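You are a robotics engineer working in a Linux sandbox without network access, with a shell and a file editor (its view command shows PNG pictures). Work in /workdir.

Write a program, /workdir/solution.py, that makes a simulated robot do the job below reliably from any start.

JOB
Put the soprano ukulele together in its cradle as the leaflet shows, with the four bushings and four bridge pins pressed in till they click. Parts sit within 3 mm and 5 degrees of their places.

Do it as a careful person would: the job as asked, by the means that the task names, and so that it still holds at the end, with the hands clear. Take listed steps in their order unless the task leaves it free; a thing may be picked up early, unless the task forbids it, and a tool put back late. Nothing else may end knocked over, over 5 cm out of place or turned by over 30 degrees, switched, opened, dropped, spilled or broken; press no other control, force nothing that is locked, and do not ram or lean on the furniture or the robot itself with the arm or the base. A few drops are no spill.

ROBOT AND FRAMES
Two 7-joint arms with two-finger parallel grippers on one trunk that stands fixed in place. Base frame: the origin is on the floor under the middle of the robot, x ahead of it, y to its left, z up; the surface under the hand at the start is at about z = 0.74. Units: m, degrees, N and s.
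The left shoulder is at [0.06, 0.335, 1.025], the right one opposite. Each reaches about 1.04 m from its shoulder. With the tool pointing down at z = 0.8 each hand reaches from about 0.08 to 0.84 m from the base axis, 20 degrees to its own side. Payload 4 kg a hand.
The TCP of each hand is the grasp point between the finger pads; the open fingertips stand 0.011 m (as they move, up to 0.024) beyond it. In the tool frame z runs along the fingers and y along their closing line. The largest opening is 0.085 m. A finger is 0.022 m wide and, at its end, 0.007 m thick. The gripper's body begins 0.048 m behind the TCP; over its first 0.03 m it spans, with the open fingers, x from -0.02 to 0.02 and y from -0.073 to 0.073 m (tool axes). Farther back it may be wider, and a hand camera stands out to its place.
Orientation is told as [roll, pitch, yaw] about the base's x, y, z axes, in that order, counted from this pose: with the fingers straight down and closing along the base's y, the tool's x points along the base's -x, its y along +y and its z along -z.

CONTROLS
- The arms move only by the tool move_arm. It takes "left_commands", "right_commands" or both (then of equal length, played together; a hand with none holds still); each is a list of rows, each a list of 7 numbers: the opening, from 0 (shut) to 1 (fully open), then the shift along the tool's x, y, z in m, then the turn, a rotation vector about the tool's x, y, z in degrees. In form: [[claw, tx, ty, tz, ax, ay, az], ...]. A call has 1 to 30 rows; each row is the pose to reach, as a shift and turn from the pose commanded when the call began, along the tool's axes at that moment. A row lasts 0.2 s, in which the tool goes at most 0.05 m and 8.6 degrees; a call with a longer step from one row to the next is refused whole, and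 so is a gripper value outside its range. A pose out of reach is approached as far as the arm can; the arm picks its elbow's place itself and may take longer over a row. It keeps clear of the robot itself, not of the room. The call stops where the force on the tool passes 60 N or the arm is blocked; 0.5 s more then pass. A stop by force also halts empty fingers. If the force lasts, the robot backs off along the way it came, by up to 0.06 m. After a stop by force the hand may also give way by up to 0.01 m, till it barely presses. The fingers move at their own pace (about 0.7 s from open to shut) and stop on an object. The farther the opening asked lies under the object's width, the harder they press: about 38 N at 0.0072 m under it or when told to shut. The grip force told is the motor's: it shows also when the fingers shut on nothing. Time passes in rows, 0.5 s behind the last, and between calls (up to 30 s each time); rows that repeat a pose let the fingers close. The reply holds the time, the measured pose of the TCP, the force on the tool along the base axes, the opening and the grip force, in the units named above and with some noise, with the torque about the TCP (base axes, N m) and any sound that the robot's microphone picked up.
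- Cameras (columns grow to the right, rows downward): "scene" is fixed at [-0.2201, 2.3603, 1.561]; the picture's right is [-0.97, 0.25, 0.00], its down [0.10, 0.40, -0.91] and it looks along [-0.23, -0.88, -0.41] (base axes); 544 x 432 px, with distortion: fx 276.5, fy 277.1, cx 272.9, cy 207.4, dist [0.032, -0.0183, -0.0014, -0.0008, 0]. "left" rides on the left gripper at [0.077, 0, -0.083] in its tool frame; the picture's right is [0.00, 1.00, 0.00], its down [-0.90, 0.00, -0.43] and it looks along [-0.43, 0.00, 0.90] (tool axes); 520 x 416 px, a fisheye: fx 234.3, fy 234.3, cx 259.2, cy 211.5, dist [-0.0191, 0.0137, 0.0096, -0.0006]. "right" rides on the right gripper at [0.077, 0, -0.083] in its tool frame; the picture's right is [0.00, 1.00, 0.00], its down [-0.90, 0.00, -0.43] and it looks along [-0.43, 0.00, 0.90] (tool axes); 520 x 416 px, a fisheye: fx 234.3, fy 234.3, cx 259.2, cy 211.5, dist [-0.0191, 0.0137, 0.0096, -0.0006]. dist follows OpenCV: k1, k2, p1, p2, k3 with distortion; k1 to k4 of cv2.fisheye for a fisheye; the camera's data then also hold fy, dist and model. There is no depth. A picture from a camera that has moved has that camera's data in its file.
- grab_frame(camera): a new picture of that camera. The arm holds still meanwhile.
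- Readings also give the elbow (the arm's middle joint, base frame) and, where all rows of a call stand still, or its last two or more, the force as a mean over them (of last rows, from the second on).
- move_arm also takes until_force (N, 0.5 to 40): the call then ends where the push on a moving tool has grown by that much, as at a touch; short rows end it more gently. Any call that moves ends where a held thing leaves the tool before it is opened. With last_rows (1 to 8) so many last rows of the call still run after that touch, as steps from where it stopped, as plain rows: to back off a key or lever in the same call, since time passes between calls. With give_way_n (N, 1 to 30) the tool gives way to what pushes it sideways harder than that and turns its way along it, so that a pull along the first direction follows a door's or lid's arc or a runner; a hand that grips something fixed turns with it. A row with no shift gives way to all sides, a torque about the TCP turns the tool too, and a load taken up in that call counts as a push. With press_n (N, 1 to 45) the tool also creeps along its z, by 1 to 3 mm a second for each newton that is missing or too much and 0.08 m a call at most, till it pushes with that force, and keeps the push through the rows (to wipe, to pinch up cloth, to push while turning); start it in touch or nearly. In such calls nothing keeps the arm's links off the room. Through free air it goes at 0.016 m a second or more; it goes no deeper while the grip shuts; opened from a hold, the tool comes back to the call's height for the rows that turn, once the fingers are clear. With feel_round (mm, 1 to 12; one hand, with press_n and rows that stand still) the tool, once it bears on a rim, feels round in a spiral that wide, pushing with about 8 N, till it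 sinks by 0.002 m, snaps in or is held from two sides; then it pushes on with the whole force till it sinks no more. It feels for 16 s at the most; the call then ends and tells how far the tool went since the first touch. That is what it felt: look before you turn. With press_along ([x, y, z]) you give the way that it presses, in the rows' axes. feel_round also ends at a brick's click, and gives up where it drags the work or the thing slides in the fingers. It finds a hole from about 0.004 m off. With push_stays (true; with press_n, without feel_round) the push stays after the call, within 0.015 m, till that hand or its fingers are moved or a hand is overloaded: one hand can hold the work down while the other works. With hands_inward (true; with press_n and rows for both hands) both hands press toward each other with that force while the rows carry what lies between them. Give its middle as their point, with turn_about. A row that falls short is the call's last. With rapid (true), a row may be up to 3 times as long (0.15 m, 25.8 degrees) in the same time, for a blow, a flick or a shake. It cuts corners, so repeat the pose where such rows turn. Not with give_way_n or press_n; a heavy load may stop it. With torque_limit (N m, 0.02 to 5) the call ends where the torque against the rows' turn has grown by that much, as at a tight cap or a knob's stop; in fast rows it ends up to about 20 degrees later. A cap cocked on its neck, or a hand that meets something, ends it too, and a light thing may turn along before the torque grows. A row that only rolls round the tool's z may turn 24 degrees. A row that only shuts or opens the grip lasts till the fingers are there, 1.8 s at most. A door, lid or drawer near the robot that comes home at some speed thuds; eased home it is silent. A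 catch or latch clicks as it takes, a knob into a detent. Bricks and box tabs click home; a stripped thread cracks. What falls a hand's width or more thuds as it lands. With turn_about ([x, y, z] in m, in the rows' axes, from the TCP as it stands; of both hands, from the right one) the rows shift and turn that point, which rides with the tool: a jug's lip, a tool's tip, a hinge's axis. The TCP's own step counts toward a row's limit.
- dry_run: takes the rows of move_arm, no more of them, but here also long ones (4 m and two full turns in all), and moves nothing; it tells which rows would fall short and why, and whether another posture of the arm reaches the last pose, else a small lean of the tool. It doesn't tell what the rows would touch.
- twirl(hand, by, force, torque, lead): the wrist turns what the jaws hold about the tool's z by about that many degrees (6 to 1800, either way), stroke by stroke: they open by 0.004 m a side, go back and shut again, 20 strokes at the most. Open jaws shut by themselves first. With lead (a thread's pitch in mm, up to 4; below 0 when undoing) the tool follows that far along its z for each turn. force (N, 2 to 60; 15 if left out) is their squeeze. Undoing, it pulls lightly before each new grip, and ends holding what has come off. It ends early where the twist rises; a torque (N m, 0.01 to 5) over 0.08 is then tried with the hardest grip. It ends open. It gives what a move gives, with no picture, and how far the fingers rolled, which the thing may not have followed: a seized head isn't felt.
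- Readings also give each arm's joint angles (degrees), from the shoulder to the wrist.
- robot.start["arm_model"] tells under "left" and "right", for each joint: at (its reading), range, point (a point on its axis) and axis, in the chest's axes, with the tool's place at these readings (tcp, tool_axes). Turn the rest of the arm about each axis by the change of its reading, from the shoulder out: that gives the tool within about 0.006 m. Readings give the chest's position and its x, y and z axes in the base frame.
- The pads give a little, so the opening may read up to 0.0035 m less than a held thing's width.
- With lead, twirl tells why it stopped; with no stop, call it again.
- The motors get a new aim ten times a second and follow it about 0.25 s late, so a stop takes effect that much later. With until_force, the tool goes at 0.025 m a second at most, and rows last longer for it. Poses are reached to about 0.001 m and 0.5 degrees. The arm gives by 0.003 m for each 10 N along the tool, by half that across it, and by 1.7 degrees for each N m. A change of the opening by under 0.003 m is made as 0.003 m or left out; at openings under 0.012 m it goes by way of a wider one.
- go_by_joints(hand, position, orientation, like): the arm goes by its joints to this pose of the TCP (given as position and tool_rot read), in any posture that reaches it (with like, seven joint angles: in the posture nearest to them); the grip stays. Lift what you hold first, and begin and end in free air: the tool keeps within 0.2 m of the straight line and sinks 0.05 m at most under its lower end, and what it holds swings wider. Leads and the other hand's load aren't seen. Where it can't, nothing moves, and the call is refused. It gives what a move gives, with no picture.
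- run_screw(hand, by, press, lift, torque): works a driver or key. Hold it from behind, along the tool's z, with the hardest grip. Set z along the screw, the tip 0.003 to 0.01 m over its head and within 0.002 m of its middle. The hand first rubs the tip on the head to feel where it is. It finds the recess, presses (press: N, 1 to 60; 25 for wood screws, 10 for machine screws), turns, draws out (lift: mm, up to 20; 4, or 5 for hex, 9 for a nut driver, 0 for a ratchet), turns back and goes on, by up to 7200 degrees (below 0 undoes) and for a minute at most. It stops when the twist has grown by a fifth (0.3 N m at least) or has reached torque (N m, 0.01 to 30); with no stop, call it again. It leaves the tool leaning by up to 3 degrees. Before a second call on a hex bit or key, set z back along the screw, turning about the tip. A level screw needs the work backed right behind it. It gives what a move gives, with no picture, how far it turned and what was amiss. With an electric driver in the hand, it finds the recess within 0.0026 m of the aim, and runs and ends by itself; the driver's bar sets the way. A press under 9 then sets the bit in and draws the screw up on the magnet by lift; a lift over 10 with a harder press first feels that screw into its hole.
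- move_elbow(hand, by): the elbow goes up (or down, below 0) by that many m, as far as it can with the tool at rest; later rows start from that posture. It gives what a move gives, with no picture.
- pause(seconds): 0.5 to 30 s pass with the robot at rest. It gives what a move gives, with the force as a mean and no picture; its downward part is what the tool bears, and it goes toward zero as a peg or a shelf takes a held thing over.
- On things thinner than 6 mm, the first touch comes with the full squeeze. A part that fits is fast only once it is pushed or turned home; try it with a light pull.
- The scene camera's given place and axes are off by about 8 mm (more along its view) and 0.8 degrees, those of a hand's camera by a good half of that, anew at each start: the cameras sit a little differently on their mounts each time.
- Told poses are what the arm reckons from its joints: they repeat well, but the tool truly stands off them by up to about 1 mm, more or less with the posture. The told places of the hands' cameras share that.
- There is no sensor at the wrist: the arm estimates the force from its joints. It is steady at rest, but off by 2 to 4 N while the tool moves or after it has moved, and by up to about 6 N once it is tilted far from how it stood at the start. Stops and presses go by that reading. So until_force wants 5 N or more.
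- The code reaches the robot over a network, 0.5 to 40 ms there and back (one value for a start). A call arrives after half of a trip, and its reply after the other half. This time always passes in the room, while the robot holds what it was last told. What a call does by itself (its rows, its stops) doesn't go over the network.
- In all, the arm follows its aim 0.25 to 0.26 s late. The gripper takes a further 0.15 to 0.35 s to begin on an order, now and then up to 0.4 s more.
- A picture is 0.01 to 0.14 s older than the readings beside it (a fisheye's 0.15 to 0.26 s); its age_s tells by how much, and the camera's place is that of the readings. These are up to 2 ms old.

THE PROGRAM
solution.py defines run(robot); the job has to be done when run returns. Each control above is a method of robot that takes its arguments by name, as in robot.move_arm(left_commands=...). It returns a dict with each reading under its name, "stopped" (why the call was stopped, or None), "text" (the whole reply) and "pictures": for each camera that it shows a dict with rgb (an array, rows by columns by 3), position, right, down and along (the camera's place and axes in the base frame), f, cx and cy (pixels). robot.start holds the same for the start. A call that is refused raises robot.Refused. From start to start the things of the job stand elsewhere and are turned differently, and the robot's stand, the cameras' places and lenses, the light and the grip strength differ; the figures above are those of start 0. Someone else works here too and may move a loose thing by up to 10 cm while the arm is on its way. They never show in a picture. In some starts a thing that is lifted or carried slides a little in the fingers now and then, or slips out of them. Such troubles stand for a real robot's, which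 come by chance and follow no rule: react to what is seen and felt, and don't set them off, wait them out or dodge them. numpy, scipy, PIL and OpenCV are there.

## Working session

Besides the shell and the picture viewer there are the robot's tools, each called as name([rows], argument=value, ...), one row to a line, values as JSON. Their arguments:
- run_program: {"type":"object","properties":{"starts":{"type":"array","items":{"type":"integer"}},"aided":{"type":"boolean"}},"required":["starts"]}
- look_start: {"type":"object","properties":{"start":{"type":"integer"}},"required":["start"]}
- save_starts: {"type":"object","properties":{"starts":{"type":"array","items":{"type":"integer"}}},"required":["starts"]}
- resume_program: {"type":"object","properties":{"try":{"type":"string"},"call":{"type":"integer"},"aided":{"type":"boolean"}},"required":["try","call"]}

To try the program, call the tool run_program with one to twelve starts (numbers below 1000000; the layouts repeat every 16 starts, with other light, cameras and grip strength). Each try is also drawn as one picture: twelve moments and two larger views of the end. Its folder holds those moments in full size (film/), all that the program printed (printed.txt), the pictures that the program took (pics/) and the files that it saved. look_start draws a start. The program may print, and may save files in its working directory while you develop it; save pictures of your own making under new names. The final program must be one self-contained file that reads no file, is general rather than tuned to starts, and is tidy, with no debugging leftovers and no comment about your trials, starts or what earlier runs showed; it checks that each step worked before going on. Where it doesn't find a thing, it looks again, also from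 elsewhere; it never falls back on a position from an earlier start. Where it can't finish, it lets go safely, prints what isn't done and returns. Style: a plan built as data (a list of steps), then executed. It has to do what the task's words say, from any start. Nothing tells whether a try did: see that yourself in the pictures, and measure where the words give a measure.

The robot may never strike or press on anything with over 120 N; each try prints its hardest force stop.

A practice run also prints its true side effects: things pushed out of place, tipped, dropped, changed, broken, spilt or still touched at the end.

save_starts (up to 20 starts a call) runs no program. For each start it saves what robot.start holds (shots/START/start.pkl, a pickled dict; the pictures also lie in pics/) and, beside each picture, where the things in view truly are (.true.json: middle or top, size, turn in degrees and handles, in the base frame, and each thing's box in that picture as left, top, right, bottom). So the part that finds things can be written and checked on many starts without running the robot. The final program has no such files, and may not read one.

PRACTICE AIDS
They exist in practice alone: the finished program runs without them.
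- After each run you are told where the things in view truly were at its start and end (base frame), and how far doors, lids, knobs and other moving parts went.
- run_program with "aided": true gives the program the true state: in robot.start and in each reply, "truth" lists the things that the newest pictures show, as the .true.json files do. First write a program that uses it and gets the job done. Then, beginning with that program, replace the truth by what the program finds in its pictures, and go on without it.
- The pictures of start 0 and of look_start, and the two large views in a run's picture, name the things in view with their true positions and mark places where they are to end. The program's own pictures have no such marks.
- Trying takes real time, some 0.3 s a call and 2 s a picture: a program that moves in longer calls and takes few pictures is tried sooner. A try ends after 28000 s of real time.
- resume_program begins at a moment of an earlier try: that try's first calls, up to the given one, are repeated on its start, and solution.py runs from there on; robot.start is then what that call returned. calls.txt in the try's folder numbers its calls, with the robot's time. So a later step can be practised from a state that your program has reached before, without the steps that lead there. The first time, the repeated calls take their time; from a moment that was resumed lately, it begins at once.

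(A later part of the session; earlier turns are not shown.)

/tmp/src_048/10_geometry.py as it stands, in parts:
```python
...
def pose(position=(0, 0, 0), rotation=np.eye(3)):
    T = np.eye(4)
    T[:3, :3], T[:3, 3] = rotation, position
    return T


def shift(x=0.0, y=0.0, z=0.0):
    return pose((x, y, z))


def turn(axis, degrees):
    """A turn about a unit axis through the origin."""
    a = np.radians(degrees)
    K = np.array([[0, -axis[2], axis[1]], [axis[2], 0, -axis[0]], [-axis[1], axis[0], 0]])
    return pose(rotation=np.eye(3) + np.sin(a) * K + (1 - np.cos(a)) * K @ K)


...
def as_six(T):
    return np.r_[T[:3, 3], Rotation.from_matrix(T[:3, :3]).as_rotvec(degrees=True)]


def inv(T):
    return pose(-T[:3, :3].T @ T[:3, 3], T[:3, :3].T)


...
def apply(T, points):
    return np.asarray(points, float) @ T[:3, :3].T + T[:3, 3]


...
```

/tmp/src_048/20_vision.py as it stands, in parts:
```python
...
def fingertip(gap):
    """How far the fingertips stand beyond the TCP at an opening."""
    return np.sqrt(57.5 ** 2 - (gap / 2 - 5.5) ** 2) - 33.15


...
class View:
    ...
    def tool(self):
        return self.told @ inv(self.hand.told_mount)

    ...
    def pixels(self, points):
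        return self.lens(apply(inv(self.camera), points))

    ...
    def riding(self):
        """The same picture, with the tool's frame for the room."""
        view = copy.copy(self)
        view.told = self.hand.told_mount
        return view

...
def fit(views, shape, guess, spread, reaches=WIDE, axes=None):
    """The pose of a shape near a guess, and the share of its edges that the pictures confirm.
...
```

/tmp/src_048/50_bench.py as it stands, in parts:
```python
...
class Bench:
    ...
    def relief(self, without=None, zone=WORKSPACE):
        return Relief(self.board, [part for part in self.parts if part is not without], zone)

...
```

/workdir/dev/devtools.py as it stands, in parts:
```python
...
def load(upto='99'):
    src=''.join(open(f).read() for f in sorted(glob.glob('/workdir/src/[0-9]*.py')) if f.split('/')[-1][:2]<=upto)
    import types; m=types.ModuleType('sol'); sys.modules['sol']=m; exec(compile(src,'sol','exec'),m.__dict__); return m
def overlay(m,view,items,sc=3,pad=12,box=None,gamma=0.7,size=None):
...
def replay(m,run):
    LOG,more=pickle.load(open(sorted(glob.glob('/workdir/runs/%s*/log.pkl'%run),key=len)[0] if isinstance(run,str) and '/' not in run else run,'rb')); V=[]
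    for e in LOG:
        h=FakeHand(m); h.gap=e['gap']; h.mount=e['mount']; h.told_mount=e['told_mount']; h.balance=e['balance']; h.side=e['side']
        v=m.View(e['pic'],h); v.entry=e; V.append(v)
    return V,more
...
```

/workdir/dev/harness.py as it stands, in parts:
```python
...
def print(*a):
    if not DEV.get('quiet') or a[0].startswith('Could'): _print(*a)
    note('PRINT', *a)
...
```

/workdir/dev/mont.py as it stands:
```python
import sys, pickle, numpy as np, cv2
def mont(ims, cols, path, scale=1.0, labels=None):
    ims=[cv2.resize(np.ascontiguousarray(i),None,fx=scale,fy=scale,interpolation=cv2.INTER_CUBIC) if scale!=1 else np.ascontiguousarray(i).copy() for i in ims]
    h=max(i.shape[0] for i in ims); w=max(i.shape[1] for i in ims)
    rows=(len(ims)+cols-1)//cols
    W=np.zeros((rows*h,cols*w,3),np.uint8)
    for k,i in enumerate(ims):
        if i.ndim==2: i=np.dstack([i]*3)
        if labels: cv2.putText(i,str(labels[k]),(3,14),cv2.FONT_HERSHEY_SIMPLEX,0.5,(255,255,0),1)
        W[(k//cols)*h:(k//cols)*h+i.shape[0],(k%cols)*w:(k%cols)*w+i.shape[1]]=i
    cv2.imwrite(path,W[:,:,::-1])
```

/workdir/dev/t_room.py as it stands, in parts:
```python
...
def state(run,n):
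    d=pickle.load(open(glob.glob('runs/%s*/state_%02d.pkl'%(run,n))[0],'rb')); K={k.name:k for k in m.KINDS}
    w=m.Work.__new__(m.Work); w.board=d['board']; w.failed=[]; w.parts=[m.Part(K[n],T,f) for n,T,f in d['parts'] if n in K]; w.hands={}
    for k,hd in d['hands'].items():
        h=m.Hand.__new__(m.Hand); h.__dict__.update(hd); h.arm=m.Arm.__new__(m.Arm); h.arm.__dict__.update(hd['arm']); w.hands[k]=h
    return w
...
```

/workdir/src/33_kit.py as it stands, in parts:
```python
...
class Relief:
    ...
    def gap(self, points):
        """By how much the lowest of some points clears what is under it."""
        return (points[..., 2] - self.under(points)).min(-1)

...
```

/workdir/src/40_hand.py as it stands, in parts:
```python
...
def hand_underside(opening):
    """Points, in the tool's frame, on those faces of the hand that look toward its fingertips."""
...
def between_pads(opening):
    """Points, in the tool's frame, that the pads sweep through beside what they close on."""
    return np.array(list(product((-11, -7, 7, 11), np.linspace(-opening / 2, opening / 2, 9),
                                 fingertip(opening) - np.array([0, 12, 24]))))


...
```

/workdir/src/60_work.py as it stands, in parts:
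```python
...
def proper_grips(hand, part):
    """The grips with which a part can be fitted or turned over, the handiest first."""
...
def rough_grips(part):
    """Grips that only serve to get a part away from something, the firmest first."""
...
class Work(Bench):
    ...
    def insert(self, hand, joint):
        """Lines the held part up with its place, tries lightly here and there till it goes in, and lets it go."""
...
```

View /workdir/v/a.png

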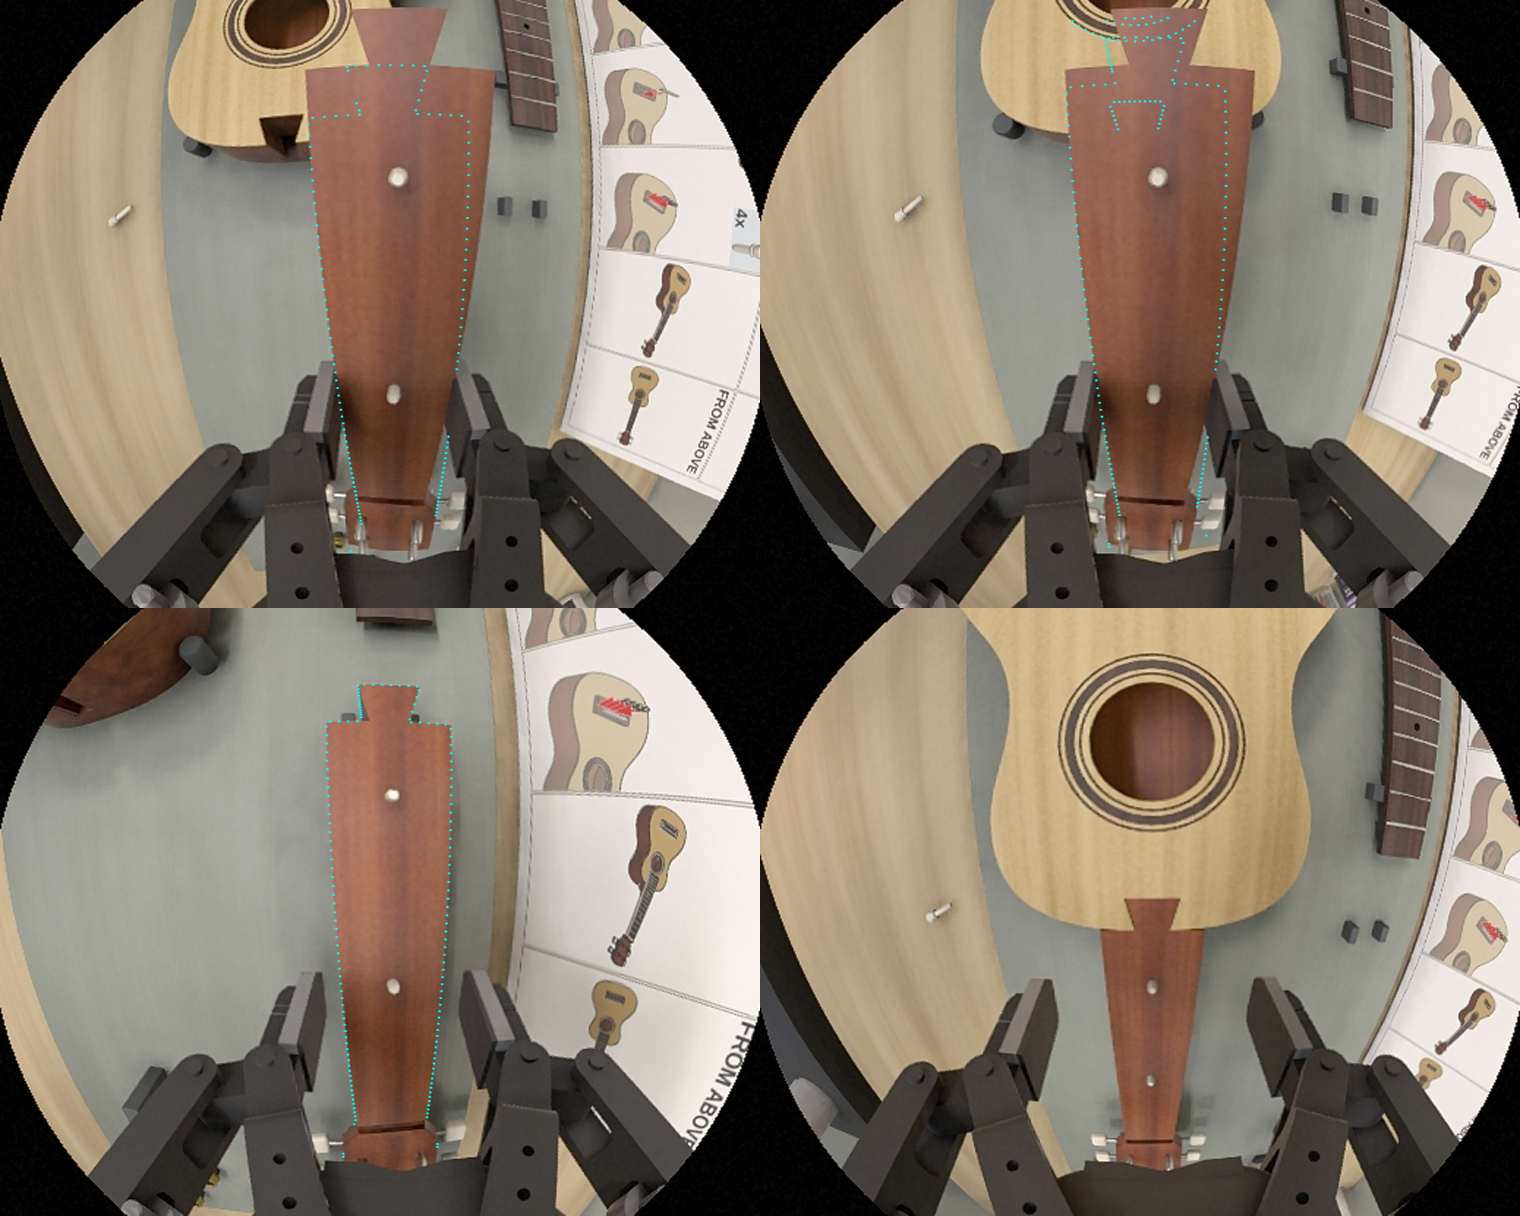

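```bash
cd /workdir; grep -h "hold fret" runs/051*/notes.txt | cut -c13-90 | awk 'NR%4==1'; cat > dev/t.py <<'EOF'
import sys; sys.path.insert(0,'dev')
from devtools import *
import t_room
m=t_room.m; V,more=replay(m,'051_start24')
for n in (19,20):
    v=V[n]; taken=m.inv(v.tool)@v.entry['fits'][0][3]; pivot=m.shift(z=m.fingertip(38))
    for a in (-24,-16,-8,0,8,16,24):
        s=m.fit([v.riding()],m.NECK,pivot@m.turn(m.Y,a)@m.inv(pivot)@taken,[1,.3,.4,1,2,1],(4,3,2,2),pivot); print(n,a,m.as_six(m.inv(pivot)@s.pose@m.inv(taken)@pivot),round(s.score,2))
w=t_room.state('051_start24',8); p=[q for q in w.parts if q.kind is m.FRETBOARDS][0]; p.pose=V[39].entry['fits'][0][2]; p.sureness=.5
R=w.relief(without=p); h=w.hands['left']; print(m.as_six(m.inv(w.board)@p.pose))
for g in m.proper_grips(h,p)[:14:2]: print('proper',m.as_six(m.inv(w.board)@g.tool@m.DOWN),R.gap(m.apply(g.tool,m.hand_underside(g.opening))))
for g in m.rough_grips(p):
    a=R.gap(m.apply(g.tool,m.hand_underside(g.opening))); b=R.gap(m.apply(g.tool,m.between_pads(g.opening))); six=m.as_six(m.inv(w.board)@g.tool@m.DOWN)
    if abs(six[3:5]).max()<1 and six[5]>0: print('rough',six,round(a,1),round(b,1),round(g.width))
EOF
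OMP_NUM_THREADS=1 python3 dev/t.py | head -60; grep -n " hold pin\| base bridge\|tuned\| top " runs/051_start19/notes.txt | head -14 | cut -c1-110
```

```text
hold fretboard [-0.31  0.02  0.02  0.13 -0.22 -0.08] [0.62] #24
hold fretboard [-0.24  0.25  0.07  0.14  0.06  0.03] [0.8] #28
hold fretboard [-0.17  0.01 -0.2  -0.12 -0.1   0.39] [0.68] #24
hold fretboard [ 0.57 -0.03  0.01  0.24 -0.12 -0.11] [0.69] #24
hold fretboard [-0.12 -0.05 -0.08 -0.1  -0.03 -0.05] [0.66] #24
hold fretboard [ 0.06 -0.07  0.01  0.2   0.01  0.25] [0.73] #24
19 -24 [  0.04  -0.07  -0.01  -0.27 -24.14   0.23] 0.04
19 -16 [  0.1   -0.2   -0.04  -0.75 -16.47   0.76] 0.06
19 -8 [ 0.05 -0.2  -0.04 -0.92 -8.36  1.78] 0.13
19 0 [-0.05 -0.13  0.08  0.1   5.64 -1.68] 0.32
19 8 [ 0.49 -0.18  0.41  0.08 15.65  0.32] 0.6
19 16 [ 1.82 -0.27  1.12 -0.45 16.44  0.46] 0.67
19 24 [ 2.15 -0.21  1.18 -0.91 16.49  0.44] 0.67
20 -24 [  0.03  -0.06  -0.01  -0.24 -24.13   0.22] 0.05
20 -16 [  0.08  -0.17  -0.04  -0.67 -16.48   0.78] 0.06
20 -8 [ 0.04 -0.19 -0.04 -0.89 -8.39  1.79] 0.15
20 0 [ 0.76 -0.13 -0.03  0.05  6.35 -1.55] 0.34
20 8 [ 0.43 -0.17  0.4   0.09 15.62  0.3 ] 0.55
20 16 [ 1.83 -0.33  1.16 -0.13 16.62  0.47] 0.67
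20 24 [ 0.28 -0.03  0.11 -0.19 18.87  0.93] 0.46
[  95.17 -105.23  -45.04   -1.24  -18.27  -10.88]
proper [110.32   3.71 -26.81 -14.93 -13.03  78.31] -31.441931215117847
proper [107.3  -12.   -26.95 -14.93 -13.03  78.31] -39.80433157568757
proper [113.34  19.42 -26.67 -14.93 -13.03  78.31] -24.360445480670364
proper [104.27 -27.71 -27.09 -14.93 -13.03  78.31] -48.17546310103546
proper [116.36  35.13 -26.53 -14.93 -13.03  78.31] -30.998824602635636
proper [101.25 -43.42 -27.23 -14.93 -13.03  78.31] -48.31516173748298
proper [119.39  50.84 -26.39 -14.93 -13.03  78.31] -39.10365560225523
rough [115.87  -1.77 -27.15   0.    -0.    78.94] -4.2 -3.2 43
rough [114.37  -9.59 -27.2    0.    -0.    78.94] -4.3 6.9 43
rough [117.38   6.06 -27.05   0.    -0.    78.94] -4.1 -3.1 43
rough [112.86 -17.41 -27.25   0.    -0.    78.94] -14.3 -3.3 43
rough [118.89  13.88 -27.     0.    -0.    78.94] 7.1 7.1 43
rough [111.36 -25.23 -27.35   0.    -0.    78.94] -24.4 -3.4 43
rough [120.39  21.7  -26.94   0.    -0.    78.94] -4.0 7.2 43
rough [109.85 -33.06 -27.41   0.    -0.    78.94] -24.5 6.7 43
rough [121.89  29.52 -26.84   0.    -0.    78.94] -3.9 7.3 43
rough [108.34 -40.88 -27.46   0.    -0.    78.94] -24.5 6.7 43
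rough [123.4   37.34 -26.79   0.    -0.    78.94] -3.9 7.3 43
rough [124.9   45.17 -26.69   0.    -0.    78.94] -13.8 7.4 43
rough [106.85 -48.7  -27.56   0.    -0.    78.94] -24.6 6.6 43
rough [105.34 -56.52 -27.61   0.    -0.    78.94] -24.7 6.5 43
rough [126.41  52.99 -26.64   0.    -0.    78.94] -13.7 7.5 43
rough [103.83 -64.34 -27.66   0.    -0.    78.94] -24.7 6.5 43
rough [127.92  60.81 -26.59   0.    -0.    78.94] -13.7 7.5 43
rough [102.33 -72.17 -27.77   0.    -0.    78.94] -24.8 6.4 43
rough [129.42  68.63 -26.49   0.    -0.    78.94] -23.6 7.6 43
rough [100.82 -79.99 -27.82   0.    -0.    78.94] -14.9 6.3 43
rough [130.93  76.45 -26.43   0.    -0.    78.94] -23.5 7.7 43
rough [132.43  84.28 -26.38   0.    -0.    78.94] -23.5 7.7 43
rough [ 99.32 -87.81 -27.92   0.    -0.    78.94] -5.0 6.2 43
rough [ 97.82 -95.63 -27.97   0.    -0.    78.94] -5.1 6.1 43
rough [133.93  92.1  -26.28   0.    -0.    78.94] -23.4 7.8 43
rough [  96.3  -103.45  -28.02    0.     -0.     78.94] -2.1 6.1 43
rough [135.45  99.92 -26.28   0.    -0.    78.94] -13.4 7.8 43
rough [  94.79 -111.27  -28.12    0.     -0.     78.94] -2.2 6.0 43
rough [136.96 107.74 -26.27   0.    -0.    78.94] -13.4 7.8 43
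3:   6   17.4 top 807.91 [-0.9  1.   6.1]
4:  19   33.2 tuned 0.99 1 [ 1.46 -7.57  8.31 -0.45  0.19  0.62]
7:  39   66.6 top 807.71 [-1.4  1.1  6.5]
8:  52   82.3 tuned 1.00 1 [-1.43  1.26  0.55  0.53 -0.33  0.2 ]
136: 397  521.5 base bridge [ 0.47 -0.33 -0.5   0.    0.02  0.1 ] [0.7  0.61] #72
139: 409  533.7 base bridge [ 0.09  0.21 -0.03  0.   -0.03 -0.26] [0.74 0.62] #74
147: 423  561.0 hold pin [ 0.19 -0.25  0.01  0.03 -1.84  0.77] [0.86] #76
148: 429  566.0 base bridge [-0.67 -1.36 -0.02  0.   -0.01  0.08] [0.95 0.51] #77
163: 469  608.1 hold pin [ 0.14 -0.26  0.01  0.01 -1.72  0.3 ] [1.] #78
164: 472  610.3 base bridge [-0.04  0.11  0.27 -0.   -0.    0.04] [0.97 0.5 ] #79
174: 501  643.9 base bridge [ 0.83  1.14 -1.   -0.01  0.01  0.45] [0.82 0.63] #81
184: 523  686.0 hold pin [ 1.33 -0.26  0.03 -0.01 -1.43 -0.12] [0.97] #83
185: 529  691.0 base bridge [-0.07 -1.4   0.04  0.   -0.01 -0.18] [0.95 0.63] #84
200: 569  732.6 hold pin [ 1.32 -0.22  0.02  0.02 -1.58  0.41] [0.99] #85
```

```bash
cd /workdir; python3 dev/dig.py 047 8 9 | cut -c1-130
```

```text
## 047_start101 15
  ==== step 8 fit the fr
  1098 grip 40.0 0.2 True [152.4 63.9 -24.0 -5.2 -0.3 89.9]
  !  DROPPED.
  S [fretboard [107 -35 -50] yaw -3 sure 0.49] truth {(106, -34, -49): (-3, 14)} #185
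  B fretboard [107 -35 -49] yaw -3 sure 0.49 truth ((106, -34, -49), (-3, 14)) #187
  !  something is in the way of the fingers.
  S [fretboard [107 -35 -50] yaw -3 sure 0.50] truth {(106, -34, -49): (-3, 14)} #189
  B fretboard [107 -35 -49] yaw -3 sure 0.50 truth ((106, -34, -49), (-3, 14)) #191
  !  something is in the way of the fingers.
## 047_start103 22
  ==== step 8 fit the fr
  133 grip 40.0 0.2 True [149.7 66.3 -24.3 -7.5 0.8 89.8]
  !  DROPPED.
  S [fretboard [103 0 -44] yaw -3 sure 0.58] truth {(104, 1, -41): (-3, 14)} #29
  B fretboard [104 -0 -41] yaw -3 sure 0.58 truth ((104, 1, -41), (-3, 14)) #31
  159 grip 36.0 -0.3 False [99.2 -74.9 -26.4 19.0 -19.9 85.9]
  > stopped in row 9 (right hand): the held thing left the tool; the com
  !  it slipped out of the fingers.
  S [fretboard [49 92 0] yaw -8 sure 0.47] truth {(50, 93, 2): (-8, 0)} #33
## 047_start104 9
  ==== step 8 fit the fr
  153 grip 40.0 -0.0 True [150.6 66.1 -22.6 -7.2 0.5 89.4]
  !  DROPPED.
  S [fretboard [106 -15 -52] yaw -2 sure 0.61] truth {(107, -16, -52): (-2, 0)} #30
  B fretboard [107 -15 -52] yaw -2 sure 0.61 truth ((107, -16, -52), (-2, 0)) #32
  176 grip 34.3 0.5 False [102.6 -115.4 -29.8 -20.1 -19.2 -90.8]
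  B fretboard [-156 66 -65] yaw -2 sure 0.61 truth ((-155, 66, -65), (-2, 0)) #34
  192 grip 40.0 -0.4 True [-155.6 70.6 -44.3 0.1 -0.1 87.4]
  RECOVERED the fretboar
## 047_start105 9
  ==== step 8 fit the fr
  129 grip 40.0 -0.2 True [152.2 63.3 -21.0 -0.0 -0.0 90.0]
  !  DROPPED.
  S [fretboard [99 -26 -52] yaw -4 sure 0.63] truth {(98, -25, -52): (-4, 0)} #29
  B fretboard [99 -26 -51] yaw -4 sure 0.63 truth ((98, -25, -52), (-4, 0)) #31
  152 grip 35.5 0.8 False [93.1 -108.1 -28.6 -20.4 -19.0 -92.4]
  B fretboard [-164 -28 -65] yaw -4 sure 0.63 truth ((-164, -26, -65), (-4, 0)) #33
  168 grip 40.0 0.1 True [-163.8 -23.0 -44.4 -0.1 0.0 86.2]
  RECOVERED the fretboar
## 047_start107 14
  ==== step 8 fit the fr
  130 grip 40.0 -0.4 True [151.9 62.0 -20.8 -0.1 -0 90.0]
  !  DROPPED.
  S [fretboard [101 -35 -52] yaw 0 sure 0.67] truth {(101, -34, -53): (0, 0)} #29
  B fretboard [101 -35 -51] yaw 0 sure 0.67 truth ((101, -34, -53), (0, 0)) #31
  153 grip 35.5 0.8 False [101.5 -117.1 -29.1 -19.5 -19.6 -88.3]
  B fretboard [-150 -39 -65] yaw 1 sure 0.67 truth ((-151, -38, -66), (1, 0)) #33
  169 grip 40.0 0.0 True [-149.9 -34.2 -44.2 0.0 -0.0 90.7]
  > stopped in row 5 (left hand): the held thing left the tool; the comm
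## 047_start96 9
  ==== step 8 fit the fr
  128 grip 40.0 -0.3 True [151.8 64.8 -20.5 -0.3 0.2 90.2]
  !  DROPPED.
  S [fretboard [108 -28 -47] yaw -5 sure 0.58] truth {(108, -29, -46): (-6, 16)} #29
  B fretboard [107 -28 -46] yaw -5 sure 0.58 truth ((108, -29, -46), (-6, 16)) #31
  151 grip 35.5 -0.2 False [99.6 -110.0 -26.5 -20.8 -18.9 -93.8]
  B fretboard [-227 473 -57] yaw -7 sure 0.58 truth ((-227, 472, -56), (-7, 4)) #33
  167 grip 40.0 0.4 True [-226.2 475.5 -35.7 3.4 -3.0 83.2]
  RECOVERED the fretboar
## 047_start97 15
  ==== step 8 fit the fr
  130 grip 40.0 -0.2 True [148.2 67.9 -23.2 -14.8 4.5 89.3]
  !  DROPPED.
  S [fretboard [103 -38 -54] yaw 1 sure 0.55] truth {(104, -37, -54): (1, 0)} #29
  B fretboard [103 -38 -53] yaw 1 sure 0.55 truth ((104, -37, -54), (1, 0)) #31
  152 grip 35.3 1.0 False [104.6 -119.8 -32.9 -37.8 37.2 85.0]
  B fretboard [-151 -38 -66] yaw 1 sure 0.55 truth ((-151, -37, -67), (1, 0)) #33
  168 grip 40.0 -0.0 True [-151.4 -33.9 -45.5 0.0 0.0 90.9]
  RECOVERED the fretboar
## 047_start99 9
  ==== step 8 fit the fr
  152 grip 40.0 0.0 True [151.9 64.9 -21.1 0.0 0.2 89.8]
  !  DROPPED.
  S [fretboard [106 -28 -47] yaw -6 sure 0.51] truth {(107, -28, -46): (-5, 15)} #33
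  B fretboard [106 -28 -46] yaw -6 sure 0.51 truth ((107, -28, -46), (-5, 15)) #35
  175 grip 35.7 0.5 False [98.3 -109.6 -27.1 -20.9 -18.8 -94.2]
  B fretboard [-227 472 -57] yaw -7 sure 0.51 truth ((-226, 471, -56), (-7, 4)) #37
  191 grip 40.0 0.4 True [-225.8 475.2 -35.6 3.7 -2.7 83.0]
  RECOVERED the fretboar
```

```bash
cd /workdir; cat > dev/t.py <<'EOF'
import sys; sys.path.insert(0,'dev')
from devtools import *
m=load(); ims=[]
for run,n in (('051_start19',77),('051_start16',None),('051_start20',None)):
    V,more=replay(m,run)
    if n is None: n=[i+1 for i,v in enumerate(V) if any(f[:2]==('hold','pin') for f in v.entry.get('fits',[]))][0]
    v=V[n]; H=m.inv(V[n-1].tool)@V[n-1].entry['fits'][0][2]; T=[f for f in v.entry['fits'] if f[0]=='base'][0][2]
    q=v.pixels(m.apply(v.tool@H,(0,0,-20))).astype(int)
    ims.append(overlay(m,v,[],size=780,box=(q[0]-100,q[1]-45,q[0]+100,q[1]+45),gamma=.6))
    ims.append(overlay(m,v,[(m.HELD_PIN,v.tool@H),(m.BRIDGE,T)],size=780,box=(q[0]-100,q[1]-45,q[0]+100,q[1]+45),gamma=.6))
    del V
mont(ims,2,'v/a.png')
EOF
OMP_NUM_THREADS=1 python3 dev/t.py
```

```text
(no output)
```

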